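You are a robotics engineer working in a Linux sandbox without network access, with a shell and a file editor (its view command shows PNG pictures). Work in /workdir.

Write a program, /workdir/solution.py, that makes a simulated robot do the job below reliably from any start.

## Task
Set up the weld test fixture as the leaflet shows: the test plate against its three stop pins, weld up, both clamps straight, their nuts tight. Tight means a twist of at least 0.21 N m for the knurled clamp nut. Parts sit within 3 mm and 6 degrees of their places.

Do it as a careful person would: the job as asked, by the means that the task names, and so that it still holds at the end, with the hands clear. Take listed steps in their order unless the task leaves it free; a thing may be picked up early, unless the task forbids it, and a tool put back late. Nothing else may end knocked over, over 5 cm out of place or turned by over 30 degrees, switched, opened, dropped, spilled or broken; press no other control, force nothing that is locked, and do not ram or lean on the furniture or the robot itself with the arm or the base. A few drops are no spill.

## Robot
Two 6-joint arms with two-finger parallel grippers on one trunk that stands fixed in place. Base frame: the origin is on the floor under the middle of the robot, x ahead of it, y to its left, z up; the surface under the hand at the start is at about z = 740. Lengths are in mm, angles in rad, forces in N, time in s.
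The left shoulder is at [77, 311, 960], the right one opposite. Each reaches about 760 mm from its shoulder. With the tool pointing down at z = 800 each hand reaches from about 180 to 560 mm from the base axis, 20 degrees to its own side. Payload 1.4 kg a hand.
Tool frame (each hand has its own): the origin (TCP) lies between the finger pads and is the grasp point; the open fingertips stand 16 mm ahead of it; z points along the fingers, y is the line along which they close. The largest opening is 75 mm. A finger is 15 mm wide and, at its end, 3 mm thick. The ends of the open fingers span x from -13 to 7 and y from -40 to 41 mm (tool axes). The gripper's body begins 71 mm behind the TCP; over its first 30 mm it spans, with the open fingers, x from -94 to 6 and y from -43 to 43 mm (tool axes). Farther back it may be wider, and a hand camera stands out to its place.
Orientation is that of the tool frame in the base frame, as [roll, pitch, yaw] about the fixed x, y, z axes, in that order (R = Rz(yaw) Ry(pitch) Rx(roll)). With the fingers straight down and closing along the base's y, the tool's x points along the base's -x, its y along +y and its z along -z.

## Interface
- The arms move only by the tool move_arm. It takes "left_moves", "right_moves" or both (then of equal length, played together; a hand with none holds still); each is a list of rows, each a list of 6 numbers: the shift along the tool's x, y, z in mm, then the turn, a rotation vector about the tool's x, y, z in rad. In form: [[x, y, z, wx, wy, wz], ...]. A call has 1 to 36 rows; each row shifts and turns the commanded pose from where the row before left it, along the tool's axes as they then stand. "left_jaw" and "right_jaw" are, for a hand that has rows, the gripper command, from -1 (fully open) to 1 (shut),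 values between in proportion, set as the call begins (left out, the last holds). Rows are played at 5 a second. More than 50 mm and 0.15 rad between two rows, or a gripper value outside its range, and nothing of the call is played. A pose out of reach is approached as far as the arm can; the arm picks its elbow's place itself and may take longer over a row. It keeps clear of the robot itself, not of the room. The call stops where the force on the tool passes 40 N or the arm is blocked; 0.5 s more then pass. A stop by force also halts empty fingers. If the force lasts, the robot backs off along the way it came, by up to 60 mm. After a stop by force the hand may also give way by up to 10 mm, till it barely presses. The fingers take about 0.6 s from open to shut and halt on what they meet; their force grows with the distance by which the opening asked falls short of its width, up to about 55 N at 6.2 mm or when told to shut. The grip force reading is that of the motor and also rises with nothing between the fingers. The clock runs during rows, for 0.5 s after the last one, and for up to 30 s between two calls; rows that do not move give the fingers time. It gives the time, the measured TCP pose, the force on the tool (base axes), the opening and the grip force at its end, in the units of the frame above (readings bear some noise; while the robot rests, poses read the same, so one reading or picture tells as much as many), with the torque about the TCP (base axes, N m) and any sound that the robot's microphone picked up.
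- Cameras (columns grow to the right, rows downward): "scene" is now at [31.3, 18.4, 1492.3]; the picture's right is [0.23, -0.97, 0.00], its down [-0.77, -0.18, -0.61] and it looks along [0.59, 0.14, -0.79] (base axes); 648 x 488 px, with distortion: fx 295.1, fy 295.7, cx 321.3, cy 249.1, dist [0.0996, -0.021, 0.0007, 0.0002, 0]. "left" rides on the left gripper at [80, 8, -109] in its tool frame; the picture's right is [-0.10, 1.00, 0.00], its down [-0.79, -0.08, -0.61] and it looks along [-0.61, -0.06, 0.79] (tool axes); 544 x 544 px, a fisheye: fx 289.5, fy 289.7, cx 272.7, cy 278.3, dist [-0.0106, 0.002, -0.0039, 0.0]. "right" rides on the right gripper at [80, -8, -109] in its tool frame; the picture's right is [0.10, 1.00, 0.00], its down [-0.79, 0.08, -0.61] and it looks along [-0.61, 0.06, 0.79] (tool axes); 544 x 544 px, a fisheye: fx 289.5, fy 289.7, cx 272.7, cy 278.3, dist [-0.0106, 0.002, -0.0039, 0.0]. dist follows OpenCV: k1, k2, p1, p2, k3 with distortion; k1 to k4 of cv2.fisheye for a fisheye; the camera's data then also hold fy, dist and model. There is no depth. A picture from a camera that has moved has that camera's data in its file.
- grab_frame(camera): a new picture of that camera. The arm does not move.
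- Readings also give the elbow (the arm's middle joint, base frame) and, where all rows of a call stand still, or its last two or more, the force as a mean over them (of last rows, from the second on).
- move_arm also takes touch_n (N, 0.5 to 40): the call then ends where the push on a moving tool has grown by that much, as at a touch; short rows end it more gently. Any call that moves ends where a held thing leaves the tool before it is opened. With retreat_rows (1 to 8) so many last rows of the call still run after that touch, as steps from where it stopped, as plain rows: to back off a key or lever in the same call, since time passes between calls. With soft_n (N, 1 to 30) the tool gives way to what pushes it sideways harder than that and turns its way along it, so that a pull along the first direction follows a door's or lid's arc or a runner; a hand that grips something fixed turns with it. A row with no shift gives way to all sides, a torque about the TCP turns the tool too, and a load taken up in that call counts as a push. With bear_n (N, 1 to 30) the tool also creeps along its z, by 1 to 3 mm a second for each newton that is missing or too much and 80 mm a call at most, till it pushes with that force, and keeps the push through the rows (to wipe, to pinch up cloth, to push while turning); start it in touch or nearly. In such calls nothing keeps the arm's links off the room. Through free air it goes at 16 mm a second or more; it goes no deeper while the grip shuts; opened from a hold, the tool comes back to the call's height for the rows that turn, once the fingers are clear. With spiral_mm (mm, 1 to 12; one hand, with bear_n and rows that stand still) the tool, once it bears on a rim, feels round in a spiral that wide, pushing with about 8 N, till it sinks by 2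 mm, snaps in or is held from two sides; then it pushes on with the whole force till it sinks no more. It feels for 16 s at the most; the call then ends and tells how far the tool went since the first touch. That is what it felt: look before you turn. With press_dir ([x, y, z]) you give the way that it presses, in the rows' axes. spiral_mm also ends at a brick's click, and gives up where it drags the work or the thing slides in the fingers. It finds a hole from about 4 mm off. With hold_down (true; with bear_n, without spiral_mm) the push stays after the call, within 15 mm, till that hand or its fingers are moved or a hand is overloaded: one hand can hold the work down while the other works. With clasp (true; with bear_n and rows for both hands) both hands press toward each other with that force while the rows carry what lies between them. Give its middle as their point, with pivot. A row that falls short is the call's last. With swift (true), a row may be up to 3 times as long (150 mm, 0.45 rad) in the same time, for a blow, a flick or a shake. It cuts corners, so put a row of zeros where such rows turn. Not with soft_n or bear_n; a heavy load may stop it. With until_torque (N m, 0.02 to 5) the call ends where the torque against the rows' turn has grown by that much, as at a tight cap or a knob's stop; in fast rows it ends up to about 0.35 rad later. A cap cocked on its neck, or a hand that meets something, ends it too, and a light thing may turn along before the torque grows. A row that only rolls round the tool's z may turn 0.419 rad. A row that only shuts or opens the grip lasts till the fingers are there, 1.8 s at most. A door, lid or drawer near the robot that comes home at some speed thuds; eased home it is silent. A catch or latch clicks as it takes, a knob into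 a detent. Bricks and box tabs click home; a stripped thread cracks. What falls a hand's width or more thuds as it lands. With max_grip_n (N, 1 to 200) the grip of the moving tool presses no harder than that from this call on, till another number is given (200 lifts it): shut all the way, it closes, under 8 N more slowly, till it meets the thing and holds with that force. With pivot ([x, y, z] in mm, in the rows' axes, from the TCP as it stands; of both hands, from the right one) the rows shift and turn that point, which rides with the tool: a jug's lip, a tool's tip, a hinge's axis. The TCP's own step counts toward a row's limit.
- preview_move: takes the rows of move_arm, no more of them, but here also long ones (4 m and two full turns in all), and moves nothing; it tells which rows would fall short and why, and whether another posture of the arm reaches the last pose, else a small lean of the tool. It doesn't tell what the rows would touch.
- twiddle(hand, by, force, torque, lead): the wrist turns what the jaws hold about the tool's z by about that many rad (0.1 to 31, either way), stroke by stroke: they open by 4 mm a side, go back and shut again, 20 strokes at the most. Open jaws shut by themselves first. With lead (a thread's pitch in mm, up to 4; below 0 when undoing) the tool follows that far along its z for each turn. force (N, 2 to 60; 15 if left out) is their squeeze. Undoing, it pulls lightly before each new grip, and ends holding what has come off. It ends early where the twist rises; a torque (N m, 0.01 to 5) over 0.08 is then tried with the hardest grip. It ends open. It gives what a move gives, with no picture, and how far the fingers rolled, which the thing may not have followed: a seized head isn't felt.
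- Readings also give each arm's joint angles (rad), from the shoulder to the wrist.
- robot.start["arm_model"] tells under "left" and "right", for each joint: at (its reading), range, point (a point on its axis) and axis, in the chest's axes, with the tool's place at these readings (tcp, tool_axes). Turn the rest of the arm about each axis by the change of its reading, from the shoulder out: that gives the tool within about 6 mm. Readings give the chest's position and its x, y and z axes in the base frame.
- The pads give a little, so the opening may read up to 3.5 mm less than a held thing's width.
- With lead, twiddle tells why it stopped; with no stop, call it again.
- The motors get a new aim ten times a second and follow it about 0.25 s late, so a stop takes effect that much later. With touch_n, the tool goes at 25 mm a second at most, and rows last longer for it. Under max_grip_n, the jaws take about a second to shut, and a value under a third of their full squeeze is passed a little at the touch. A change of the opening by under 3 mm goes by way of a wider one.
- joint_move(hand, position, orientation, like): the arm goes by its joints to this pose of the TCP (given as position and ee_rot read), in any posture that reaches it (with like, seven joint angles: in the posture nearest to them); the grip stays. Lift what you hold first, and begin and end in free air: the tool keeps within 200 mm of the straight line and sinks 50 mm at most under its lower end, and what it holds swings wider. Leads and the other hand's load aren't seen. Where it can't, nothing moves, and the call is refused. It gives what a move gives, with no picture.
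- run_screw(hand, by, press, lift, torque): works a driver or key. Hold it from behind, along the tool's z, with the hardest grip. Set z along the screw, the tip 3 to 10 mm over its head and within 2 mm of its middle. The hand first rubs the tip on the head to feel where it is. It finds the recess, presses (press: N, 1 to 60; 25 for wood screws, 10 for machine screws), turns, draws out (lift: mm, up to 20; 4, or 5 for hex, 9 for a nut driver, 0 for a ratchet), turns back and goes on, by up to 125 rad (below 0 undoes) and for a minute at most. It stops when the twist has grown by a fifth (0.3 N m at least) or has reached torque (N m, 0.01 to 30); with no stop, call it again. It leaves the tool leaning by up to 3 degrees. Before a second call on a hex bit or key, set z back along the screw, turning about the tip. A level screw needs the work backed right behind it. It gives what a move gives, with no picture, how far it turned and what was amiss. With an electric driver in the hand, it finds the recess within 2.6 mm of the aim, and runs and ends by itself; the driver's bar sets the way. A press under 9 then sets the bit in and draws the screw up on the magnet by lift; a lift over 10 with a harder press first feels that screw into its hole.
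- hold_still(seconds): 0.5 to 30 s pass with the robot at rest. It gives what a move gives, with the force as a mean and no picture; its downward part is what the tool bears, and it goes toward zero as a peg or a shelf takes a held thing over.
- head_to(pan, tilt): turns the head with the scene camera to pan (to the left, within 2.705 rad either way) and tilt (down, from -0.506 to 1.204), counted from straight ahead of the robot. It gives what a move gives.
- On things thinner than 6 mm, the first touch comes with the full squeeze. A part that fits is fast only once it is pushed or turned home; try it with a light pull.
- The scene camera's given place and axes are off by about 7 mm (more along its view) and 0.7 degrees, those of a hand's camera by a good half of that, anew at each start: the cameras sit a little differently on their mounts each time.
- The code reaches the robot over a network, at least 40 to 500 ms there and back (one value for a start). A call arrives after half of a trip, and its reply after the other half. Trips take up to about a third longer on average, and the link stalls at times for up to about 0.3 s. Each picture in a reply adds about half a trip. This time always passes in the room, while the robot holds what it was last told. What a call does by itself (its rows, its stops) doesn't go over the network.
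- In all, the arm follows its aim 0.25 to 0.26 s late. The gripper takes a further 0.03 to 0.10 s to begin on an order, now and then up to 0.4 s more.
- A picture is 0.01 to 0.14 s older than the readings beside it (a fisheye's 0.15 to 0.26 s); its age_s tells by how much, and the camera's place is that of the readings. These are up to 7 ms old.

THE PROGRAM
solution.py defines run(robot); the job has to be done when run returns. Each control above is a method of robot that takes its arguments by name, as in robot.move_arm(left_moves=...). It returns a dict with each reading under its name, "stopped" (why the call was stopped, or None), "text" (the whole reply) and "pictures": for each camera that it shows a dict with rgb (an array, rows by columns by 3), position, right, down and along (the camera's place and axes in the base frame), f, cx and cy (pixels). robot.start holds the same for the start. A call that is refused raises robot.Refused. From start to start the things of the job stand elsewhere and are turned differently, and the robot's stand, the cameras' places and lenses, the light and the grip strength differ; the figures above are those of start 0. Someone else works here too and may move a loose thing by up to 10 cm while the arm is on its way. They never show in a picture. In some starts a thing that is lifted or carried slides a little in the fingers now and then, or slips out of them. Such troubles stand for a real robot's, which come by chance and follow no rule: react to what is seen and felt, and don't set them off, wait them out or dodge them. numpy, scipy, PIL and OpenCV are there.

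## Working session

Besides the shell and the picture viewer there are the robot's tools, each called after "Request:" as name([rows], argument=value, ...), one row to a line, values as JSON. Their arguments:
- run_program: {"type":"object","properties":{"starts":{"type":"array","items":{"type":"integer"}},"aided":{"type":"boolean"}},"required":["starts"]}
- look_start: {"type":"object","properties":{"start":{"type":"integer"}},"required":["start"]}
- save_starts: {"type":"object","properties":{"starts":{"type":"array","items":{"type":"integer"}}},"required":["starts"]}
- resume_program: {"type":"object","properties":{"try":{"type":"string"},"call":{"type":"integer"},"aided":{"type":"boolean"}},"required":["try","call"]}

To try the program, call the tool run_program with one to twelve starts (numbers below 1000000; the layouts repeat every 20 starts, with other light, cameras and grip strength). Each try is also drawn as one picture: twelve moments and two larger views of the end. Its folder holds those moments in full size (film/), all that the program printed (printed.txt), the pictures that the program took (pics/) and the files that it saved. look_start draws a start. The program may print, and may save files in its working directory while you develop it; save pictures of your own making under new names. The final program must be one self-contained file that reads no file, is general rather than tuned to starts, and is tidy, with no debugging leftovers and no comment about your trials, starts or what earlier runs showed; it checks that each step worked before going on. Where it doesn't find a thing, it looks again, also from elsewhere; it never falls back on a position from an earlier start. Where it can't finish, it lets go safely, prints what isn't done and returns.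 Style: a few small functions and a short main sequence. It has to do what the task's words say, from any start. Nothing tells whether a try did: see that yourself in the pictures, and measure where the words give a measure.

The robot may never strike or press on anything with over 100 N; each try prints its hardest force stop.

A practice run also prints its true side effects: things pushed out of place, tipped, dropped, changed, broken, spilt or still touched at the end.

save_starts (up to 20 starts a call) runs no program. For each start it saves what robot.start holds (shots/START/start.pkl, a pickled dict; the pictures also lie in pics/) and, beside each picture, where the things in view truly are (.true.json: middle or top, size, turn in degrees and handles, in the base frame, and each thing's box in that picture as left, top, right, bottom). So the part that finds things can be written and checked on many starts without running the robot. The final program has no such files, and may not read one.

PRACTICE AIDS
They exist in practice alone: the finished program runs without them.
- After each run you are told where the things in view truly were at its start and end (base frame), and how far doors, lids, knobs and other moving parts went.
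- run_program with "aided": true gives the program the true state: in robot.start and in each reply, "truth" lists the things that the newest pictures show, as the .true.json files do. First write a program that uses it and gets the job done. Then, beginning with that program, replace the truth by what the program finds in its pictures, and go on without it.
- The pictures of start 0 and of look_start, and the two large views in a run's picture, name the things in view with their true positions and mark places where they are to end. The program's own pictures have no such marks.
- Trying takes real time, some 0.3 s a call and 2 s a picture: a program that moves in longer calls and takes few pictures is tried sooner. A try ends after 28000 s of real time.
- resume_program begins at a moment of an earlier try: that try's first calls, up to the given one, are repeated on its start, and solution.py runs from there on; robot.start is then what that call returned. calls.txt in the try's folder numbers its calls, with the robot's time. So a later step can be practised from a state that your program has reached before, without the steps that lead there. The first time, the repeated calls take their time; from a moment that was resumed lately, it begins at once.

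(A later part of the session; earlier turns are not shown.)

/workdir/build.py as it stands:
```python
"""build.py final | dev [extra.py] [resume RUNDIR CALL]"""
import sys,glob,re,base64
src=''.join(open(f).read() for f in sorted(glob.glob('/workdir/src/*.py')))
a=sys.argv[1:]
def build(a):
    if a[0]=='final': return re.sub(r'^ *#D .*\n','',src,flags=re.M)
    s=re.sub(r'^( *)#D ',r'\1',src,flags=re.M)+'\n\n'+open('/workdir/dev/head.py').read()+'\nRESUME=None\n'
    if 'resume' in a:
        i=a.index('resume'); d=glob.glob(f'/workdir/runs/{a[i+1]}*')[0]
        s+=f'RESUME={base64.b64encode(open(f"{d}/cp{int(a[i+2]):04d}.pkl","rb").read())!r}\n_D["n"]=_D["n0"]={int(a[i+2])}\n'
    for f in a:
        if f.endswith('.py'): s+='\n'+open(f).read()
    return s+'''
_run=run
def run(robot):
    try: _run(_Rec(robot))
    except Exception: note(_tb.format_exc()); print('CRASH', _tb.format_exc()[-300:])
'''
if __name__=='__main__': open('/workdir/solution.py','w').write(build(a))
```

Request:
run_program(starts=[78,65,76,60,79,69,61,62,63,64,66,67])

```text
start 78: the program ran to its end; ended at 2024 s after 910 calls; force stops 0; side effects: none; picture: runs/020_start78/film.png
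truly, at the start (base frame, mm): rest button middle [372.0, 297.0, 763.0], turned -68.0 degrees; rest button middle [387.0, 258.0, 763.0], turned -68.0 degrees; rest button middle [403.0, 219.0, 763.0], turned -68.0 degrees; stop pin middle [419.0, 180.0, 767.0], turned -68.0 degrees; stop pin middle [418.0, 316.0, 767.0], turned -68.0 degrees; stop pin middle [434.0, 277.0, 767.0], turned -68.0 degrees; heel post middle [450.0, 238.0, 769.0], turned -68.0 degrees; heel post middle [465.0, 199.0, 769.0], turned -68.0 degrees; welded test plate middle [583.0, 313.0, 747.0], turned -60.0 degrees; strap clamp middle [449.0, -194.0, 746.0], turned -72.0 degrees; thick washer middle [503.0, -335.0, 744.0], turned -127.0 degrees; strap clamp middle [540.0, -220.0, 746.0], turned -76.0 degrees; thick washer middle [549.0, -317.0, 744.0], turned -97.0 degrees; spark shield middle [620.0, -247.0, 785.0], turned -93.0 degrees; knurled clamp nut middle [438.0, -410.0, 750.0], turned 38.0 degrees; knurled clamp nut middle [687.0, -245.0, 750.0], turned -35.0 degrees
truly, at the end (base frame, mm): stop pin middle [547.0, 62.0, 767.0], turned -48.0 degrees; heel post middle [566.0, -106.0, 769.0], turned -42.0 degrees; heel post middle [566.0, 106.0, 769.0], turned -103.0 degrees; welded test plate middle [567.0, -1.0, 783.0], turned -92.0 degrees; strap clamp middle [567.0, 79.0, 794.0], turned 91.0 degrees; thick washer middle [566.0, 78.0, 804.0], turned -94.0 degrees; strap clamp middle [566.0, -79.0, 794.0], turned -92.0 degrees; thick washer middle [566.0, -78.0, 804.0], turned -75.0 degrees; spark shield middle [636.0, -1.0, 799.0], turned -90.0 degrees; knurled clamp nut middle [566.0, 78.0, 818.0], turned 50.0 degrees; knurled clamp nut middle [566.0, -78.0, 818.0],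 turned -70.0 degrees; pin rack middle [419.0, 248.0, 751.0], turned -68.0 degrees
Trying again: the shield is not where it was.
The fixture is set up.

start 65: the program ran to its end; ended at 2266 s after 1101 calls; force stops 0; side effects: none; picture: runs/020_start65/film.png
truly, at the start (base frame, mm): rest button middle [389.0, 329.0, 763.0], turned -100.0 degrees; rest button middle [381.0, 288.0, 763.0], turned -100.0 degrees; rest button middle [374.0, 246.0, 763.0], turned -100.0 degrees; stop pin middle [367.0, 205.0, 767.0], turned -100.0 degrees; stop pin middle [438.0, 320.0, 767.0], turned -100.0 degrees; stop pin middle [431.0, 279.0, 767.0], turned -100.0 degrees; heel post middle [424.0, 238.0, 769.0], turned -100.0 degrees; heel post middle [416.0, 196.0, 769.0], turned -100.0 degrees; welded test plate middle [665.0, 368.0, 747.0], turned -78.0 degrees; strap clamp middle [418.0, -2.0, 746.0], turned -60.0 degrees; thick washer middle [440.0, -145.0, 744.0], turned -86.0 degrees; strap clamp middle [527.0, -111.0, 746.0], turned -67.0 degrees; thick washer middle [584.0, -126.0, 744.0], turned -122.0 degrees; spark shield middle [690.0, -197.0, 785.0], turned -87.0 degrees; knurled clamp nut middle [373.0, -146.0, 750.0], turned 27.0 degrees; knurled clamp nut middle [513.0, -299.0, 750.0], turned -22.0 degrees
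truly, at the end (base frame, mm): rest button middle [557.0, 140.0, 763.0], turned -55.0 degrees; rest button middle [557.0, 60.0, 763.0], turned -120.0 degrees; stop pin middle [547.0, 163.0, 767.0], turned -150.0 degrees; stop pin middle [599.0, 126.0, 768.0], turned -147.0 degrees; stop pin middle [599.0, 74.0, 767.0], turned -120.0 degrees; heel post middle [566.0, 206.0, 769.0], turned -138.0 degrees; heel post middle [566.0, -6.0, 769.0], turned -96.0 degrees; welded test plate middle [567.0, 100.0, 783.0], turned -92.0 degrees; strap clamp middle [567.0, 21.0, 794.0], turned -89.0 degrees; thick washer middle [566.0, 178.0, 804.0], turned -57.0 degrees; strap clamp middle [567.0, 179.0, 794.0], turned 91.0 degrees; thick washer middle [566.0, 22.0, 804.0], turned -111.0 degrees; spark shield middle [637.0, 101.0, 799.0], turned -90.0 degrees; knurled clamp nut middle [566.0, 178.0, 818.0], turned 6.0 degrees; knurled clamp nut middle [566.0, 22.0, 818.0], turned -21.0 degrees; pin rack middle [403.0, 263.0, 751.0], turned -100.0 degrees
Trying again: the clamp does not go in.
Trying again: the clamp is not where it was.
Trying again: the nut is not where it was.
The fixture is set up.

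start 76: the program ran to its end; ended at 2268 s after 966 calls; force stops 0; side effects: none; picture: runs/020_start76/film.png
truly, at the start (base frame, mm): rest button middle [417.0, 303.0, 763.0], turned -76.0 degrees; rest button middle [427.0, 262.0, 763.0], turned -76.0 degrees; rest button middle [437.0, 221.0, 763.0], turned -76.0 degrees; stop pin middle [447.0, 181.0, 767.0], turned -76.0 degrees; stop pin middle [466.0, 315.0, 767.0], turned -76.0 degrees; stop pin middle [476.0, 274.0, 767.0], turned -76.0 degrees; heel post middle [486.0, 233.0, 769.0], turned -76.0 degrees; heel post middle [496.0, 193.0, 769.0], turned -76.0 degrees; welded test plate middle [678.0, 255.0, 747.0], turned -90.0 degrees; strap clamp middle [432.0, -203.0, 746.0], turned -44.0 degrees; thick washer middle [463.0, -307.0, 744.0], turned -91.0 degrees; strap clamp middle [547.0, -230.0, 746.0], turned -70.0 degrees; thick washer middle [566.0, -304.0, 744.0], turned -66.0 degrees; spark shield middle [666.0, -302.0, 785.0], turned -71.0 degrees; knurled clamp nut middle [466.0, -401.0, 750.0], turned -22.0 degrees; knurled clamp nut middle [580.0, -355.0, 750.0], turned 24.0 degrees
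truly, at the end (base frame, mm): rest button middle [557.0, -40.0, 763.0], turned -120.0 degrees; rest button middle [557.0, 40.0, 763.0], turned -114.0 degrees; stop pin middle [598.0, -26.0, 767.0], turned -96.0 degrees; stop pin middle [599.0, 26.0, 768.0], turned -65.0 degrees; stop pin middle [547.0, 63.0, 767.0], turned -84.0 degrees; heel post middle [566.0, -106.0, 769.0], turned -61.0 degrees; heel post middle [566.0, 106.0, 769.0], turned -120.0 degrees; welded test plate middle [567.0, 0.0, 783.0], turned -91.0 degrees; strap clamp middle [567.0, 80.0, 794.0], turned 88.0 degrees; thick washer middle [567.0, 78.0, 804.0], turned -49.0 degrees; strap clamp middle [565.0, -80.0, 794.0], turned -91.0 degrees; thick washer middle [566.0, -78.0, 804.0], turned -22.0 degrees; spark shield middle [637.0, -1.0, 799.0], turned 90.0 degrees; knurled clamp nut middle [566.0, 78.0, 818.0], turned -30.0 degrees; knurled clamp nut middle [566.0, -78.0, 818.0], turned -1.0 degrees; pin rack middle [456.0, 248.0, 751.0], turned -76.0 degrees
Trying again: the plate is not where it was.
Trying again: no free way for the left arm.
Trying again: the washer is not where it was.
The fixture is set up.

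start 60: the program ran to its end; ended at 2074 s after 974 calls; force stops 0; side effects: none; picture: runs/020_start60/film.png
truly, at the start (base frame, mm): rest button middle [488.0, 308.0, 763.0], turned -116.0 degrees; rest button middle [469.0, 270.0, 763.0], turned -116.0 degrees; rest button middle [451.0, 232.0, 763.0], turned -116.0 degrees; stop pin middle [432.0, 194.0, 767.0], turned -116.0 degrees; stop pin middle [533.0, 286.0, 767.0], turned -116.0 degrees; stop pin middle [514.0, 248.0, 767.0], turned -116.0 degrees; heel post middle [496.0, 210.0, 769.0], turned -116.0 degrees; heel post middle [477.0, 173.0, 769.0], turned -116.0 degrees; welded test plate middle [721.0, 295.0, 747.0], turned -53.0 degrees; strap clamp middle [493.0, -179.0, 746.0], turned -79.0 degrees; thick washer middle [429.0, -148.0, 744.0], turned -66.0 degrees; strap clamp middle [623.0, -184.0, 746.0], turned -88.0 degrees; thick washer middle [527.0, -283.0, 744.0], turned -57.0 degrees; spark shield middle [699.0, -240.0, 785.0], turned -106.0 degrees; knurled clamp nut middle [443.0, -269.0, 750.0], turned -21.0 degrees; knurled clamp nut middle [597.0, -296.0, 750.0], turned 3.0 degrees
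truly, at the end (base frame, mm): rest button middle [607.0, 90.0, 763.0], turned -111.0 degrees; rest button middle [607.0, 10.0, 763.0], turned -132.0 degrees; stop pin middle [597.0, 112.0, 767.0], turned -126.0 degrees; stop pin middle [649.0, 76.0, 768.0], turned -104.0 degrees; stop pin middle [649.0, 24.0, 768.0], turned -126.0 degrees; heel post middle [616.0, 156.0, 769.0], turned -157.0 degrees; heel post middle [616.0, -56.0, 769.0], turned -115.0 degrees; welded test plate middle [617.0, 49.0, 783.0], turned -92.0 degrees; strap clamp middle [617.0, 129.0, 794.0], turned 88.0 degrees; thick washer middle [617.0, 128.0, 804.0], turned -44.0 degrees; strap clamp middle [616.0, -29.0, 794.0], turned -88.0 degrees; thick washer middle [616.0, -28.0, 804.0], turned -32.0 degrees; spark shield middle [686.0, 49.0, 799.0], turned -90.0 degrees; knurled clamp nut middle [616.0, 128.0, 818.0], turned -30.0 degrees; knurled clamp nut middle [616.0, -28.0, 818.0], turned -23.0 degrees; pin rack middle [483.0, 240.0, 751.0], turned -116.0 degrees
Trying again: the washer is not where it was.
The fixture is set up.

start 79: the program ran to its end; ended at 2093 s after 965 calls; force stops 2, the hardest at 40 N; side effects: none; picture: runs/020_start79/film.png
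truly, at the start (base frame, mm): rest button middle [472.0, 342.0, 763.0], turned -109.0 degrees; rest button middle [458.0, 302.0, 763.0], turned -109.0 degrees; rest button middle [445.0, 263.0, 763.0], turned -109.0 degrees; stop pin middle [431.0, 223.0, 767.0], turned -109.0 degrees; stop pin middle [519.0, 326.0, 767.0], turned -109.0 degrees; stop pin middle [506.0, 286.0, 767.0], turned -109.0 degrees; heel post middle [492.0, 246.0, 769.0], turned -109.0 degrees; heel post middle [478.0, 207.0, 769.0], turned -109.0 degrees; welded test plate middle [699.0, 274.0, 747.0], turned -79.0 degrees; strap clamp middle [542.0, -166.0, 746.0], turned -77.0 degrees; thick washer middle [479.0, -197.0, 744.0], turned -78.0 degrees; strap clamp middle [601.0, -183.0, 746.0], turned -90.0 degrees; thick washer middle [599.0, -289.0, 744.0], turned -116.0 degrees; spark shield middle [700.0, -267.0, 785.0], turned -85.0 degrees; knurled clamp nut middle [412.0, -264.0, 750.0], turned -10.0 degrees; knurled clamp nut middle [487.0, -278.0, 750.0], turned 16.0 degrees
truly, at the end (base frame, mm): rest button middle [607.0, 90.0, 763.0], turned -102.0 degrees; rest button middle [607.0, 10.0, 763.0], turned -132.0 degrees; stop pin middle [597.0, 113.0, 767.0], turned -156.0 degrees; stop pin middle [649.0, 76.0, 768.0], turned -96.0 degrees; stop pin middle [649.0, 24.0, 767.0], turned -131.0 degrees; heel post middle [616.0, 156.0, 769.0], turned -150.0 degrees; heel post middle [616.0, -56.0, 769.0], turned -97.0 degrees; welded test plate middle [617.0, 49.0, 783.0], turned -91.0 degrees; strap clamp middle [617.0, 129.0, 794.0], turned 90.0 degrees; thick washer middle [616.0, 128.0, 804.0], turned -41.0 degrees; strap clamp middle [616.0, -30.0, 794.0], turned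 -88.0 degrees; thick washer middle [616.0, -28.0, 804.0], turned -94.0 degrees; spark shield middle [686.0, 49.0, 799.0], turned 90.0 degrees; knurled clamp nut middle [616.0, 128.0, 818.0], turned -9.0 degrees; knurled clamp nut middle [616.0, -28.0, 818.0], turned -20.0 degrees; pin rack middle [475.0, 274.0, 751.0], turned -109.0 degrees
Trying again: the left arm was stopped on its way.
The fixture is set up.

start 69: the program ran to its end; ended at 2148 s after 1007 calls; force stops 0; side effects: none; picture: runs/020_start69/film.png
truly, at the start (base frame, mm): rest button middle [488.0, 262.0, 763.0], turned -109.0 degrees; rest button middle [475.0, 222.0, 763.0], turned -109.0 degrees; rest button middle [461.0, 183.0, 763.0], turned -109.0 degrees; stop pin middle [447.0, 143.0, 767.0], turned -109.0 degrees; stop pin middle [536.0, 246.0, 767.0], turned -109.0 degrees; stop pin middle [522.0, 206.0, 767.0], turned -109.0 degrees; heel post middle [508.0, 166.0, 769.0], turned -109.0 degrees; heel post middle [494.0, 127.0, 769.0], turned -109.0 degrees; welded test plate middle [649.0, 284.0, 747.0], turned -74.0 degrees; strap clamp middle [441.0, -153.0, 746.0], turned -95.0 degrees; thick washer middle [621.0, -205.0, 744.0], turned -109.0 degrees; strap clamp middle [490.0, -216.0, 746.0], turned -83.0 degrees; thick washer middle [621.0, -282.0, 744.0], turned -113.0 degrees; spark shield middle [737.0, -300.0, 785.0], turned -84.0 degrees; knurled clamp nut middle [479.0, -321.0, 750.0], turned -18.0 degrees; knurled clamp nut middle [555.0, -353.0, 750.0], turned -1.0 degrees
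truly, at the end (base frame, mm): rest button middle [607.0, 40.0, 763.0], turned -129.0 degrees; rest button middle [607.0, -40.0, 763.0], turned -125.0 degrees; stop pin middle [597.0, 62.0, 767.0], turned -84.0 degrees; stop pin middle [649.0, 26.0, 768.0], turned -90.0 degrees; stop pin middle [649.0, -26.0, 767.0], turned -127.0 degrees; heel post middle [616.0, 106.0, 769.0], turned -144.0 degrees; heel post middle [616.0, -106.0, 769.0], turned -101.0 degrees; welded test plate middle [617.0, -1.0, 783.0], turned -91.0 degrees; strap clamp middle [617.0, 79.0, 794.0], turned 93.0 degrees; thick washer middle [616.0, 78.0, 804.0], turned -87.0 degrees; strap clamp middle [617.0, -79.0, 794.0], turned -87.0 degrees; thick washer middle [616.0, -77.0, 804.0], turned -95.0 degrees; spark shield middle [686.0, -1.0, 799.0], turned 90.0 degrees; knurled clamp nut middle [616.0, -78.0, 818.0], turned -31.0 degrees; knurled clamp nut middle [616.0, 78.0, 818.0], turned -7.0 degrees; pin rack middle [491.0, 195.0, 751.0], turned -109.0 degrees
The fixture is set up.

start 61: the program ran to its end; ended at 2209 s after 967 calls; force stops 0; side effects: none; picture: runs/020_start61/film.png
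truly, at the start (base frame, mm): rest button middle [396.0, 329.0, 763.0], turned -109.0 degrees; rest button middle [382.0, 289.0, 763.0], turned -109.0 degrees; rest button middle [369.0, 249.0, 763.0], turned -109.0 degrees; stop pin middle [355.0, 209.0, 767.0], turned -109.0 degrees; stop pin middle [443.0, 312.0, 767.0], turned -109.0 degrees; stop pin middle [429.0, 273.0, 767.0], turned -109.0 degrees; heel post middle [416.0, 233.0, 769.0], turned -109.0 degrees; heel post middle [402.0, 193.0, 769.0], turned -109.0 degrees; welded test plate middle [619.0, 363.0, 747.0], turned -80.0 degrees; strap clamp middle [388.0, -34.0, 746.0], turned -79.0 degrees; thick washer middle [436.0, -214.0, 744.0], turned -98.0 degrees; strap clamp middle [456.0, -11.0, 746.0], turned -104.0 degrees; thick washer middle [587.0, -95.0, 744.0], turned -119.0 degrees; spark shield middle [644.0, -200.0, 785.0], turned -87.0 degrees; knurled clamp nut middle [397.0, -267.0, 750.0], turned -21.0 degrees; knurled clamp nut middle [492.0, -289.0, 750.0], turned 28.0 degrees
truly, at the end (base frame, mm): rest button middle [557.0, 60.0, 763.0], turned -138.0 degrees; stop pin middle [547.0, 163.0, 767.0], turned -146.0 degrees; heel post middle [567.0, 206.0, 769.0], turned -174.0 degrees; heel post middle [566.0, -6.0, 769.0], turned -103.0 degrees; welded test plate middle [568.0, 100.0, 783.0], turned -91.0 degrees; strap clamp middle [567.0, 21.0, 794.0], turned -88.0 degrees; thick washer middle [567.0, 177.0, 804.0], turned -58.0 degrees; strap clamp middle [566.0, 179.0, 794.0], turned 91.0 degrees; thick washer middle [566.0, 22.0, 804.0], turned -100.0 degrees; spark shield middle [636.0, 99.0, 799.0], turned -90.0 degrees; knurled clamp nut middle [566.0, 178.0, 818.0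], turned -28.0 degrees; knurled clamp nut middle [566.0, 22.0, 818.0], turned 98.0 degrees; pin rack middle [399.0, 261.0, 751.0], turned -109.0 degrees
Trying again: the nut is not where it was.
The fixture is set up.

start 62: the program ran to its end; ended at 942 s after 379 calls; force stops 0; side effects: none; picture: runs/020_start62/film.png
truly, at the start (base frame, mm): rest button middle [395.0, 353.0, 763.0], turned -86.0 degrees; rest button middle [398.0, 311.0, 763.0], turned -86.0 degrees; rest button middle [400.0, 269.0, 763.0], turned -86.0 degrees; stop pin middle [403.0, 227.0, 767.0], turned -86.0 degrees; stop pin middle [445.0, 356.0, 767.0], turned -86.0 degrees; stop pin middle [447.0, 314.0, 767.0], turned -86.0 degrees; heel post middle [450.0, 272.0, 769.0], turned -86.0 degrees; heel post middle [453.0, 231.0, 769.0], turned -86.0 degrees; welded test plate middle [604.0, 208.0, 747.0], turned -86.0 degrees; strap clamp middle [382.0, -170.0, 746.0], turned -58.0 degrees; thick washer middle [572.0, -204.0, 744.0], turned -69.0 degrees; strap clamp middle [486.0, -231.0, 746.0], turned -76.0 degrees; thick washer middle [491.0, -309.0, 744.0], turned -97.0 degrees; spark shield middle [659.0, -274.0, 785.0], turned -64.0 degrees; knurled clamp nut middle [425.0, -350.0, 750.0], turned -31.0 degrees; knurled clamp nut middle [562.0, -368.0, 750.0], turned -13.0 degrees
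truly, at the end (base frame, mm): rest button middle [557.0, -40.0, 763.0], turned -144.0 degrees; rest button middle [578.0, 0.0, 763.0], turned -101.0 degrees; rest button middle [572.0, 34.0, 771.0], turned -115.0 degrees; stop pin middle [403.0, 227.0, 767.0], turned -86.0 degrees; stop pin middle [445.0, 356.0, 767.0], turned -86.0 degrees; stop pin middle [447.0, 314.0, 767.0], turned -86.0 degrees; heel post middle [450.0, 272.0, 769.0], turned -86.0 degrees; heel post middle [453.0, 231.0, 769.0], turned -86.0 degrees; welded test plate middle [604.0, 208.0, 747.0], turned -86.0 degrees; strap clamp middle [382.0, -170.0, 746.0], turned -58.0 degrees; thick washer middle [572.0, -204.0, 744.0], turned -69.0 degrees; strap clamp middle [486.0, -231.0, 746.0], turned -76.0 degrees; thick washer middle [491.0, -309.0, 744.0], turned -97.0 degrees; spark shield middle [659.0, -274.0, 785.0], turned -64.0 degrees; knurled clamp nut middle [425.0, -350.0, 750.0], turned -31.0 degrees; knurled clamp nut middle [562.0, -368.0, 750.0], turned -13.0 degrees
Trying again: the button is not where it was.
Trying again: the button is not to be found.
Trying again: the button is not to be found.
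Trying again: the button is not to be found.
Trying again: the button is not to be found.
Stopped: the button could not be set. Not done: button, pin, pin, pin, post, post, plate, clamp, clamp, washer, washer, nut, nut, shield

start 63: the program ran to its end; ended at 1824 s after 899 calls; force stops 0; side effects: none; picture: runs/020_start63/film.png
truly, at the start (base frame, mm): rest button middle [470.0, 337.0, 763.0], turned -125.0 degrees; rest button middle [446.0, 303.0, 763.0], turned -125.0 degrees; rest button middle [422.0, 269.0, 763.0], turned -125.0 degrees; stop pin middle [397.0, 234.0, 767.0], turned -125.0 degrees; stop pin middle [511.0, 308.0, 767.0], turned -125.0 degrees; stop pin middle [487.0, 274.0, 767.0], turned -125.0 degrees; heel post middle [462.0, 240.0, 769.0], turned -125.0 degrees; heel post middle [438.0, 205.0, 769.0], turned -125.0 degrees; welded test plate middle [656.0, 351.0, 747.0], turned -50.0 degrees; strap clamp middle [455.0, -95.0, 746.0], turned -73.0 degrees; thick washer middle [488.0, -285.0, 744.0], turned -123.0 degrees; strap clamp middle [565.0, -150.0, 746.0], turned -91.0 degrees; thick washer middle [580.0, -243.0, 744.0], turned -111.0 degrees; spark shield middle [651.0, -244.0, 785.0], turned -98.0 degrees; knurled clamp nut middle [406.0, -187.0, 750.0], turned 28.0 degrees; knurled clamp nut middle [425.0, -327.0, 750.0], turned 23.0 degrees
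truly, at the end (base frame, mm): rest button middle [557.0, 90.0, 763.0], turned -114.0 degrees; rest button middle [557.0, 10.0, 763.0], turned 167.0 degrees; stop pin middle [547.0, 113.0, 768.0], turned -137.0 degrees; stop pin middle [599.0, 76.0, 768.0], turned -169.0 degrees; stop pin middle [599.0, 24.0, 767.0], turned -169.0 degrees; heel post middle [566.0, 156.0, 769.0], turned -162.0 degrees; heel post middle [566.0, -56.0, 769.0], turned -133.0 degrees; welded test plate middle [567.0, 51.0, 783.0], turned -91.0 degrees; strap clamp middle [567.0, -29.0, 794.0], turned -89.0 degrees; thick washer middle [565.0, -28.0, 804.0], turned -99.0 degrees; strap clamp middle [566.0, 129.0, 794.0], turned 90.0 degrees; thick washer middle [567.0, 129.0, 804.0], turned -85.0 degrees; spark shield middle [637.0, 50.0, 799.0], turned -90.0 degrees; knurled clamp nut middle [566.0, 128.0, 818.0], turned 7.0 degrees; knurled clamp nut middle [566.0, -28.0, 818.0], turned 10.0 degrees; pin rack middle [454.0, 271.0, 751.0], turned -126.0 degrees
The fixture is set up.

start 64: the program ran to its end; ended at 1855 s after 876 calls; force stops 0; side effects: none; picture: runs/020_start64/film.png
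truly, at the start (base frame, mm): rest button middle [485.0, 366.0, 763.0], turned -87.0 degrees; rest button middle [487.0, 324.0, 763.0], turned -87.0 degrees; rest button middle [489.0, 282.0, 763.0], turned -87.0 degrees; stop pin middle [492.0, 240.0, 767.0], turned -87.0 degrees; stop pin middle [534.0, 369.0, 767.0], turned -87.0 degrees; stop pin middle [537.0, 327.0, 767.0], turned -87.0 degrees; heel post middle [539.0, 285.0, 769.0], turned -87.0 degrees; heel post middle [542.0, 243.0, 769.0], turned -87.0 degrees; welded test plate middle [694.0, 289.0, 747.0], turned -69.0 degrees; strap clamp middle [511.0, -231.0, 746.0], turned -82.0 degrees; thick washer middle [397.0, -184.0, 744.0], turned -55.0 degrees; strap clamp middle [574.0, -210.0, 746.0], turned -115.0 degrees; thick washer middle [572.0, -339.0, 744.0], turned -56.0 degrees; spark shield middle [657.0, -307.0, 785.0], turned -103.0 degrees; knurled clamp nut middle [557.0, -427.0, 750.0], turned 8.0 degrees; knurled clamp nut middle [495.0, -396.0, 750.0], turned -21.0 degrees
truly, at the end (base frame, mm): rest button middle [557.0, -40.0, 763.0], turned -132.0 degrees; rest button middle [557.0, 40.0, 763.0], turned -71.0 degrees; stop pin middle [599.0, -26.0, 767.0], turned -115.0 degrees; stop pin middle [600.0, 26.0, 768.0], turned -144.0 degrees; stop pin middle [547.0, 63.0, 767.0], turned -95.0 degrees; heel post middle [566.0, -106.0, 769.0], turned -60.0 degrees; heel post middle [567.0, 106.0, 769.0], turned -138.0 degrees; welded test plate middle [567.0, -1.0, 783.0], turned -92.0 degrees; strap clamp middle [567.0, -79.0, 794.0], turned -90.0 degrees; thick washer middle [567.0, 78.0, 804.0], turned -26.0 degrees; strap clamp middle [566.0, 79.0, 794.0], turned 90.0 degrees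; thick washer middle [566.0, -77.0, 804.0], turned -22.0 degrees; spark shield middle [636.0, -1.0, 799.0], turned -90.0 degrees; knurled clamp nut middle [566.0, -78.0, 818.0], turned 7.0 degrees; knurled clamp nut middle [566.0, 78.0, 818.0], turned -30.0 degrees; pin rack middle [513.0, 305.0, 751.0], turned -87.0 degrees
The fixture is set up.

start 66: the program ran to its end; ended at 1996 s after 924 calls; force stops 0; side effects: none; picture: runs/020_start66/film.png
truly, at the start (base frame, mm): rest button middle [435.0, 316.0, 763.0], turned -56.0 degrees; rest button middle [459.0, 281.0, 763.0], turned -56.0 degrees; rest button middle [482.0, 246.0, 763.0], turned -56.0 degrees; stop pin middle [506.0, 211.0, 767.0], turned -56.0 degrees; stop pin middle [477.0, 344.0, 767.0], turned -56.0 degrees; stop pin middle [500.0, 309.0, 767.0], turned -56.0 degrees; heel post middle [524.0, 274.0, 769.0], turned -56.0 degrees; heel post middle [547.0, 239.0, 769.0], turned -56.0 degrees; welded test plate middle [652.0, 212.0, 747.0], turned -103.0 degrees; strap clamp middle [370.0, -103.0, 746.0], turned -75.0 degrees; thick washer middle [386.0, -213.0, 744.0], turned -63.0 degrees; strap clamp middle [455.0, -145.0, 746.0], turned -93.0 degrees; thick washer middle [471.0, -258.0, 744.0], turned -66.0 degrees; spark shield middle [651.0, -303.0, 785.0], turned -90.0 degrees; knurled clamp nut middle [628.0, -424.0, 750.0], turned 1.0 degrees; knurled clamp nut middle [524.0, -238.0, 750.0], turned 25.0 degrees
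truly, at the end (base frame, mm): rest button middle [557.0, -40.0, 763.0], turned -102.0 degrees; rest button middle [557.0, 40.0, 763.0], turned -35.0 degrees; stop pin middle [599.0, -26.0, 767.0], turned -77.0 degrees; stop pin middle [600.0, 26.0, 768.0], turned -106.0 degrees; stop pin middle [547.0, 63.0, 767.0], turned -66.0 degrees; heel post middle [566.0, -106.0, 769.0], turned -42.0 degrees; heel post middle [566.0, 106.0, 769.0], turned -102.0 degrees; welded test plate middle [567.0, -1.0, 783.0], turned 87.0 degrees; strap clamp middle [566.0, -79.0, 794.0], turned -87.0 degrees; thick washer middle [566.0, -77.0, 804.0], turned -53.0 degrees; strap clamp middle [567.0, 79.0, 794.0], turned 88.0 degrees; thick washer middle [567.0, 78.0, 804.0], turned -31.0 degrees; spark shield middle [636.0, -1.0, 799.0], turned -90.0 degrees; knurled clamp nut middle [566.0, -78.0, 818.0], turned -55.0 degrees; knurled clamp nut middle [566.0, 78.0, 818.0], turned -5.0 degrees; pin rack middle [491.0, 278.0, 751.0], turned -56.0 degrees
Trying again: the clamp is not where it was.
The fixture is set up.

start 67: the program ran to its end; ended at 2342 s after 992 calls; force stops 1, the hardest at 40 N; side effects: none; picture: runs/020_start67/film.png
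truly, at the start (base frame, mm): rest button middle [441.0, 333.0, 763.0], turned -75.0 degrees; rest button middle [452.0, 292.0, 763.0], turned -75.0 degrees; rest button middle [463.0, 252.0, 763.0], turned -75.0 degrees; stop pin middle [473.0, 211.0, 767.0], turned -75.0 degrees; stop pin middle [490.0, 346.0, 767.0], turned -75.0 degrees; stop pin middle [500.0, 305.0, 767.0], turned -75.0 degrees; heel post middle [511.0, 264.0, 769.0], turned -75.0 degrees; heel post middle [522.0, 224.0, 769.0], turned -75.0 degrees; welded test plate middle [640.0, 220.0, 747.0], turned -113.0 degrees; strap clamp middle [449.0, -209.0, 746.0], turned -77.0 degrees; thick washer middle [465.0, -288.0, 744.0], turned -109.0 degrees; strap clamp middle [535.0, -195.0, 746.0], turned -86.0 degrees; thick washer middle [565.0, -339.0, 744.0], turned -127.0 degrees; spark shield middle [635.0, -279.0, 785.0], turned -101.0 degrees; knurled clamp nut middle [455.0, -354.0, 750.0], turned -36.0 degrees; knurled clamp nut middle [557.0, -405.0, 750.0], turned -27.0 degrees
truly, at the end (base frame, mm): rest button middle [557.0, -40.0, 763.0], turned -120.0 degrees; rest button middle [557.0, 40.0, 763.0], turned -59.0 degrees; stop pin middle [599.0, -26.0, 767.0], turned -102.0 degrees; stop pin middle [600.0, 26.0, 768.0], turned -127.0 degrees; stop pin middle [547.0, 62.0, 767.0], turned -84.0 degrees; heel post middle [565.0, -106.0, 769.0], turned -54.0 degrees; heel post middle [566.0, 106.0, 769.0], turned -120.0 degrees; welded test plate middle [567.0, -1.0, 783.0], turned 88.0 degrees; strap clamp middle [566.0, -79.0, 794.0], turned -89.0 degrees; thick washer middle [566.0, 78.0, 804.0], turned -72.0 degrees; strap clamp middle [567.0, 79.0, 794.0], turned 90.0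 degrees; thick washer middle [566.0, -78.0, 804.0], turned -107.0 degrees; spark shield middle [633.0, 0.0, 799.0], turned -90.0 degrees; knurled clamp nut middle [566.0, 78.0, 818.0], turned -51.0 degrees; knurled clamp nut middle [566.0, -78.0, 818.0], turned -43.0 degrees; pin rack middle [481.0, 278.0, 751.0], turned -75.0 degrees
Trying again: the clamp is not where it was.
The fixture is set up.
```

```bash
cd /workdir; for s in 78 65 76 60 79 69 61 62 63 64 66 67; do echo "== $s"; grep -E "TROUBLE|STOPPED|SOUND|STAND|DRAG|freedom|REFUSED|FOUND|dislodge|shove" runs/020_start$s/log.txt | cut -c1-190; done
```

```text
== 78
398   freedom 5.0
459   freedom 5.0
539   freedom 5.0
568   freedom 5.0
705   freedom -42.5
717   DRAG [-120.   15.    0.] [-117.2   14.5] [ 5.3 -1.5  0.2]
719   freedom 5.0
822 TROUBLE the shield is not where it was ['do_step', 'set_shield', 'take_shield', 'grip_shield', 'grip']
837   FOUND [ 507.9 -232.1  746.8] [-7.9  2.2 99.7]
849   DRAG [ 90. -15.   0.] [ 87.3 -13.6] [ 2.9 -1.4  0. ]
908   STAND [-30.2  -0.8   0.4  -0.   -0.  162.4]
== 65
275   dislodge square inf rough 7.9 left [651 365 746] h-43 t51 75
426   freedom 5.0
528 TROUBLE the clamp does not go in ['do_step', 'set_clamp', 'mate']
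548   FOUND [303.9   1.9 740.5] [  0.2  -0.1 100. ]
634 STOPPED stopped in row 10 (left hand): the held thing left the tool; the commanded pose is now the measured one
634 TROUBLE the clamp is not where it was ['do_step', 'set_clamp', 'mate', 'hover', 'travel', 'follow', 'move', 'play']
656   FOUND [332.3 -48.5 740.4] [  0.4  -0.9 100. ]
748   freedom 5.0
890 STOPPED stopped in row 5 (right hand): the held thing left the tool; the commanded pose is now the measured one
890 TROUBLE the nut is not where it was ['do_step', 'set_round', 'bring', 'lift', 'move', 'play']
1014   DRAG [-20.   0.   0.] [-18.2  -0.6] [ 8.3 -2.5  0.6]
1084   STAND [-14.4  -9.1   0.    0.    0.  156.4]
1098   STAND [  0.  -11.2  -0.    0.    0.  168.7]
== 76
293   dislodge square inf rough 9.2 left [688 291 746] h-54 t51 75
305 TROUBLE the plate is not where it was ['do_step', 'set_plate', 'bring', 'dislodge', 'grip']
320   FOUND [728.1 261.8 739. ] [  0.7   0.6 100. ]
320   dislodge square 2173.2 rough 3.3 left [719 275 745] h-38 t51 65.59373609449779
533   freedom 5.0
547 TROUBLE no free way for the left arm ['do_step', 'set_clamp', 'mate', 'hover', 'watch', 'travel']
570   FOUND [398.6   4.9 740.4] [  0.8  -1.2 100. ]
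627   freedom 5.0
634 TROUBLE the washer is not where it was ['do_step', 'set_round', 'bring', 'grip']
644   freedom 5.0
792   freedom 5.0
911   DRAG [0. 0. 0.] [0.3 0.4] [-2.9 -1.  -0.9]
964   STAND [-1.  -0.2  0.   0.   0.  10.8]
== 60
284   dislodge square 958.8 rough 2.1 left [720 274 747] h-35 t51 63.27825069591847
520   freedom 5.0
520   dislodge square inf rough 3.5 right [ 623 -202  745] h73 t51 36.04881170277463
593 TROUBLE the washer is not where it was ['do_step', 'set_round', 'bring', 'grip']
613   FOUND [ 489.9 -181.1  740.2] [ 4.8  1.  99.9]
643   freedom 5.0
773   freedom 5.0
902   DRAG [0. 0. 0.] [1.3 0.1] [ 4.2 -1.9 -0.9]
971   STAND [ -1.3  -6.5  -0.    0.    0.  -15.7]
== 79
278   dislodge square inf rough 4.1 left [696 270 746] h-54 t51 67.91305539802124
283 STOPPED stopped in row 7 (left hand): the force on the tool passed its limit at 40 N (the readings are from after the stop); the commanded pose is now the measured one
283 TROUBLE the left arm was stopped on its way ['do_step', 'set_plate', 'bring', 'dislodge', 'grip', 'travel']
285 STOPPED stopped in row 4 (left hand): the force on the tool passed its limit at 40 N (the readings are from after the stop); the commanded pose is now the measured one
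293   dislodge square inf rough 5.1 left [700 272 746] h-49 t51 73.80127023069667
428   freedom 5.0
492   freedom 5.0
492   dislodge square inf rough 1.7 right [ 602 -184  745] h84 t42 31.60112697611339
600   freedom 5.0
862   DRAG [-30. -15.   0.] [-29.4 -14.3] [-3.7 -3.   0.3]
947   STAND [-12.7  -9.8   0.   -0.   -0.   32.4]
962   STAND [ 9.4  2.7  0.  -0.  -0.  12.8]
== 69
321   dislodge square inf rough 1.5 left [648 288 746] h-60 t45 62.10517232907057
599   freedom 5.0
627   freedom 5.0
654   freedom 5.0
902   DRAG [-40. -15.   0.] [-37.6 -12.7] [7. 2. 0.]
989   STAND [-18.3  -2.2  -0.    0.   -0.   38.2]
1004   STAND [ 8.4 17.9  0.   0.  -0.  13.8]
== 61
281   dislodge square inf rough 2.8 left [623 363 746] h-62 t42 63.27825068650691
591   freedom 3.2
720   freedom 5.0
733 STOPPED stopped in row 9 (right hand): the held thing left the tool; the commanded pose is now the measured one
733 TROUBLE the nut is not where it was ['do_step', 'set_round', 'mate', 'hover', 'travel', 'follow', 'move', 'play']
746   FOUND [ 505.5 -408.4  757.8] [-97.9 -20.5   0.6]
862   DRAG [-10.   0.   0.] [-7.6 -0.1] [ 5.1 -0.3  0.1]
946   STAND [-14.9  -4.8   0.    0.    0.  -18.9]
965   STAND [ -6.1  -7.   -0.    0.    0.  -13.4]
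== 62
124 TROUBLE the button is not where it was ['do_step', 'set_round', 'mate', 'hover', 'travel', 'follow', 'move', 'play']
188 TROUBLE the button is not to be found ['do_step', 'recover', 'find_again']
252 TROUBLE the button is not to be found ['do_step', 'recover', 'find_again']
313 TROUBLE the button is not to be found ['do_step', 'recover', 'find_again']
377 TROUBLE the button is not to be found ['do_step', 'recover', 'find_again']
== 63
400   freedom 5.0
525   freedom 5.0
553   freedom 5.0
812   DRAG [0. 0. 0.] [ 0.8 -0.3] [-5.4  1.8  0.4]
897   STAND [ -3.2   1.8  -0.   -0.    0.  -10.9]
== 64
280   dislodge square inf rough 2.3 left [710 285 747] h-51 t51 63.27825068975551
402   freedom 5.0
450   freedom 5.0
536   freedom 5.0
564   freedom 5.0
664   freedom 5.0
800   DRAG [ 0. 15.  0.] [ 1.6 13.9] [-8.7  4.   0.3]
873   STAND [-17.8  18.2  -0.   -0.    0.   -3. ]
== 66
277   dislodge square inf rough 7.1 left [658 206 747] h47 t42 72.25127018922194
452 TROUBLE the clamp is not where it was ['do_step', 'set_clamp', 'bring', 'grip']
470   FOUND [359.  105.1 740.8] [  0.8  -0.  100. ]
581   freedom 5.0
636   freedom 5.0
744   freedom -9.6
859   DRAG [-30.   0.   0.] [-27.3  -0.9] [ 6.1 -2.9 -0.2]
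908   STAND [-19.3  -9.1   0.    0.    0.  151.8]
923   STAND [  1.9 -12.6  -0.    0.    0.  167.6]
== 67
276   dislodge square inf rough 2.5 left [633 223 746] h51 t39 63.278250674538185
437   freedom 5.0
461 TROUBLE the clamp is not where it was ['do_step', 'set_clamp', 'bring', 'grip']
485   FOUND [391.7  71.4 740.6] [  1.2  -0.4 100. ]
606   freedom 5.0
636   freedom 5.0
791   freedom 5.0
918 STOPPED stopped in row 3 (right hand): the force on the tool passed its limit at 40 N (the readings are from after the stop); the commanded pose is now the measured one
919   DRAG [-10.   0.   0.] [-8.5 -0.8] [ 8.3 -2.8 -0.5]
989   STAND [-12.8   3.4   0.    0.    0.   -0.5]
```

```bash
cd /workdir && ./lg 020_start62 90 200 "travel|watch|presence|short|CHECKP" | head -120
```

```text
90   look left 0.76/152 [ 0.4  0.7 -0.3  0.   0.   0.1]
90   refit rack 0.81/292 [ 0.2 -0.1  0.1  0.  -0.  -0.2] [409.7 295.3 763.3]
90   refit button 0.79/31 [ 1.  -0.1 -0.   0.   0.  -0. ] [383.9 314.  763.3]
92   at grasp [ 0.5  0.3  0.  -0.   0.2  0.3] [-1.  -0.9  2.5]
93   closed [ 0.4  0.1 -0.3 -0.   0.2  0.2] [-0.5 -0.4  0.5] 16.4
98   look right 0.72/239 [ 0.4 -1.2 -0.1  0.1  0.1 -0.1]
99   look left 0.79/354 [ 0.5  0.9  0.4 -0.  -0.   0.1]
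99   measure button 1.5 0 0 0.93/42 [ 0.1  0.2  0.2  0.5  1.7 -0. ]
102   look right 0.73/229 [ 0. -0. -0. -0.  0.  0.]
103   look left 0.76/331 [ 0.3  0.1 -0.5  0.   0.   0. ]
103   measure button 0.7 0 0 0.76/33 [-0.2 -0.2 -0.5  0.1  0.3 -0. ]
103   hover [-3.4  0.4 13.1  0.   0.7 -0.2] [ 4.3 -2.1 -1.4]
104   down [-0.  -0.5  7.  -0.  -0.  -0.2] [0. 0.] [-2.4  1.3  1.1]
105   home [ 0.3 -0.6  0.3 -0.  -0.1 -0.3] [0.4 0.4 1.2]
109   look left 0.80/367 [ 0.2  0.8 -0.1  0.  -0.1  0.1]
110   look right 0.69/228 [-0.  0. -0.  0.  0.  0.]
110   refit button 0.82/58 [ 0.7 -0.2 -0.2  0.   0.  -0. ] [569.8   5.7 761.8]
110   RESULT button [ 0.7 -0.2 -0.2  0.   0.  -0. ]
110 STEP button [-9. 40.  0.]
110   plan button right take 0.7 on 0.5 direct 1.2 from [387 272 769] h83 t51 to [547  46 767] h37 t51 True
116   look right False [0. 0. 0. 0. 0. 0.]
116   refit rack 0.84/319 [ 2.6 -0.6  0.  -0.  -0.   0.2] [412.4 294.7 763.3]
116   refit button 0.82/32 [-0.  -0.2  0.  -0.  -0.  -0. ] [389.2 271.4 763.3]
119   look right False [0. 0. 0. 0. 0. 0.]
119   refit rack 0.80/231 [ 0.3  0.4  0.4 -0.  -0.  -0.1] [412.7 295.1 763.7]
119   refit button 0.84/19 [ 0.1 -0.3  0.  -0.  -0.   0. ] [389.6 271.6 763.7]
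121   at grasp [ 0.9  0.6  1.4  0.1 -0.1 -0.2] [ 3.5  4.1 -0.7]
122   closed [ 0.8  0.5  0.9  0.1 -0.1 -0.2] [-0.4 -0.7  0.6] 16.4
135   look left 0.75/320 [-0.4 -0.3  0.6 -0.  -0.1 -0. ]
135   refit button 0.41/17 [ 6.6 -1.6  3.  -0.   0.  -0. ] [553.9  43.9 765. ]
135   find button [('0.10', array([571.,  30.])), ('0.08', array([558.,  44.])), ('0.08', array([558.,  44.]))]
138   look left 0.78/347 [-0.4 -0.3  0.6 -0.  -0.1  0. ]
145   look right 0.84/244 [-1.6  1.4 -0.7  0.1  0.1  0.1]
145   pin down button 0.03 [568.   36.9 771. ] [ 92.3 -38.2  -4.2]
149   find button []
151   find button []
153   find button [('-0.01', array([ 779., -146.]))]
157   look right False [0. 0. 0. 0. 0. 0.]
157   find button []
160   look right False [0. 0. 0. 0. 0. 0.]
160   find button []
163   look right 0.88/105 [ 0.2  0.   0.1 -0.  -0.  -0. ]
163   find button [('0.19', array([ 754., -125.]))]
166   look right False [0. 0. 0. 0. 0. 0.]
169   look right 0.90/75 [ 1.8 -0.4  0.4  0.1 -0.  -0.2]
169   pin down button 0.12 [ 723.9 -128.7  779.2] [-80.5 -34.2 -48.5]
174   look left 0.82/69 [ 0.9 -0.4  0.4 -0.4 -0.1 -0. ]
174   find button []
177   look left 0.74/182 [ 0.8  0.6 -0.1  0.   0.   0.1]
177   find button []
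182   look right 0.80/252 [ 0.4 -0.7 -0.1  0.1 -0.  -0. ]
182   find button []
185   look left 0.76/100 [-0.2 -0.   0.4 -0.1 -0.  -0.1]
185   find button []
188   look left 0.71/154 [-0.3  0.1  0.7 -0.   0.   0. ]
188   find button [('0.02', array([584., 147.])), ('0.02', array([580., 143.])), ('0.02', array([585., 146.]))]
188 TROUBLE the button is not to be found ['do_step', 'recover', 'find_again']
197   look left 0.74/318 [-0.5 -0.3  0.3  0.  -0.1 -0. ]
197   refit button 0.32/13 [ 3.6  4.4 -0.4 -0.   0.   0. ] [551.   49.9 761.6]
197   find button [('0.08', array([558.,  43.])), ('0.08', array([558.,  43.])), ('0.08', array([558.,  43.]))]
```

```bash
cd /workdir && cat dev/pics.py | head -30; cat dev/replay.py; cat dev/env.py; rm -f tmp/a.png; python3 dev/pics.py 020_start62:135 020_start62:138 020_start62:145 020_start62:149
```

```text
"""pics.py RUN:call[:x:y:w] ... -> tmp/a.png (picture taken at that call)"""
import sys; sys.path.insert(0,'/workdir/dev')
from replay import *
import re
def picture(run,call):
    d=rundir(run); R=records(d); m=re.search(r'_D\["n0"\]=(\d+)',open(d+'/solution.py').read()); n0=int(m[1]) if m else 0
    pics=sorted(glob.glob(d+'/pics/*.png'),key=lambda p:int(os.path.basename(p).split('_')[0]))
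    i=n0-1
    for n,k,r in R:
        i+=1+(r.get('extra',0) if isinstance(r,dict) else 0)
        for c in (r['pictures'] if isinstance(r,dict) else ()):
            p=next(p for p in pics if p.endswith(c+'.png')); pics.remove(p)
            if i>=call: return p,c
if __name__=='__main__':
    ims=[]
    for a in sys.argv[1:]:
        a=a.split(':'); p,c=picture(a[0],int(a[1])); im=cv2.imread(p)[...,::-1]
        if c!='scene': im=im[::-1,::-1]
        x,y,w=map(int,a[2:]) if len(a)>2 else (im.shape[1]//2,im.shape[0]//2,min(im.shape[:2]))
        sc=500/w; im=cv2.warpAffine(np.ascontiguousarray(im),np.array([[sc,0,250-x*sc],[0,sc,250-y*sc]]),(500,500),flags=cv2.INTER_CUBIC); im=((im/255)**.75*255).astype(np.uint8)
        cv2.putText(im,':'.join(a[:2]),(5,20),0,.6,(255,255,0),2); ims.append(im)
    sheet(ims,3)
"""Replays a run offline.  replay.py RUN [cur] [from to] : draws the fits between those calls into tmp/a.png"""
import sys,glob,pickle,cv2,numpy as np,os
sys.path.insert(0,'/workdir')
def records(d):
    R=[]
    with open(d+'/replies.pkl','rb') as f:
        while True:
            try: R.append(pickle.load(f))
            except EOFError: return R
class End(BaseException): pass
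class Replay:
    class Refused(Exception): pass
    def __init__(s,d,g,stop=1e9):
        s.R=records(d); s.d=d; s.i=0; s.g=g; s.stop=stop; s.start=s.R[0][2]
        s.pics=sorted(glob.glob(d+'/pics/*.png'),key=lambda p:int(os.path.basename(p).split('_')[0]))
        for c,p in s.start['pictures'].items(): p['rgb']=s.pic(c)
    def pic(s,c):
        p=next(p for p in s.pics if p.endswith(c+'.png')); s.pics.remove(p); return cv2.imread(p)[...,::-1].copy()
    def __getattr__(s,name):
        def call(**k):
            s.i+=1; s.g['_D']['n']+=1
            if s.i>=len(s.R) or s.g['_D']['n']>s.stop: raise End
            n,k0,r=s.R[s.i]
            if n!=name or set(k)!=set(k0): print('DIVERGED at',s.g['_D']['n'],name,n); raise End
            if isinstance(r,str): raise s.Refused(r)
            for c,p in r['pictures'].items(): p['rgb']=s.pic(c)
            s.g['_D']['n']+=r.get('extra',0)
            return r
        return call
def rundir(r): return glob.glob(f'/workdir/runs/{r}')[0] if glob.glob(f'/workdir/runs/{r}') else glob.glob(f'/workdir/runs/{r}*')[0]
def replay(run,stop=1e9,hook=None,source=None):
    d=rundir(run); g={'__name__':'sol'}; exec(source or open(d+'/solution.py').read(),g)
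    g['_D'].update(replay=True,logname='/workdir/tmp/replay.log')
    if hook: hook(g)
    try: g['_run'](Replay(d,g,stop))
    except (End,Exception) as e:
        tb=e.__traceback__; g['frames']={}
        while tb: g['frames'][tb.tb_frame.f_code.co_name]=tb.tb_frame.f_locals; tb=tb.tb_next
    return g
def draw(view,e,agree,size=320):
    lo,hi=e.pixels.min(0),e.pixels.max(0); c=(lo+hi)/2; w=max((hi-lo).max()*1.3,70); sc=size/w
    M=np.array([[sc,0,size/2-c[0]*sc],[0,sc,size/2-c[1]*sc]]); im=cv2.warpAffine((view.rgb.clip(0)/255)**.75*255,M,(size,size),flags=cv2.INTER_CUBIC).clip(0,255).astype(np.uint8)
    for p,a in zip(e.pixels,agree): cv2.circle(im,tuple(np.round((M@np.r_[p,1])*16).astype(int)),18,(0,255,0) if a else (255,0,0),-1,cv2.LINE_AA,4)
    return np.ascontiguousarray(im[::-1,::-1] if view.fisheye else im)
def sheet(ims,cols=4):
    while len(ims)%cols: ims.append(ims[0]*0)
    cv2.imwrite('/workdir/tmp/a.png',np.vstack([np.hstack(ims[i:i+cols]) for i in range(0,len(ims),cols)])[...,::-1])
if __name__=='__main__':
    a=sys.argv[2:]; lo,hi=int(a[0]),int(a[1]); ims=[]
    def hook(g):
        def fitted(fit,views,bodies,cam):
            if g['_D']['n']>=lo and (cam==('cam' in a) or 'all' in a) and hasattr(fit,'sets'):
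                k=0
                for e in fit.sets:
                    if len(e.pixels): im=draw(e.view,e,fit.agree[k:k+len(e.pixels)]); cv2.putText(im,'%d %.2f'%(g['_D']['n'],fit.share),(5,20),0,.6,(255,255,0),2); ims.append(im)
                    k+=len(e.pixels)
        g['fitted']=fitted
    replay(sys.argv[1],hi,hook); sheet(ims[:16])
"""from env import * : current dev build as globals; cp(run,call) restores a cell"""
import sys,glob,base64,os; sys.path.insert(0,'/workdir'); sys.path.insert(0,'/workdir/dev')
import build as _b
G={'__name__':'sol'}; exec(_b.build(['dev']),G); G['_D'].update(replay=True,log=sys.stdout)
globals().update({k:v for k,v in G.items() if not k.startswith('__')})
def cps(run): return sorted(glob.glob(f'/workdir/runs/{run}/cp*.pkl'))
def cp(run,i=-1): return restore(None,base64.b64encode(open(cps(run)[i],'rb').read()))[0]
```

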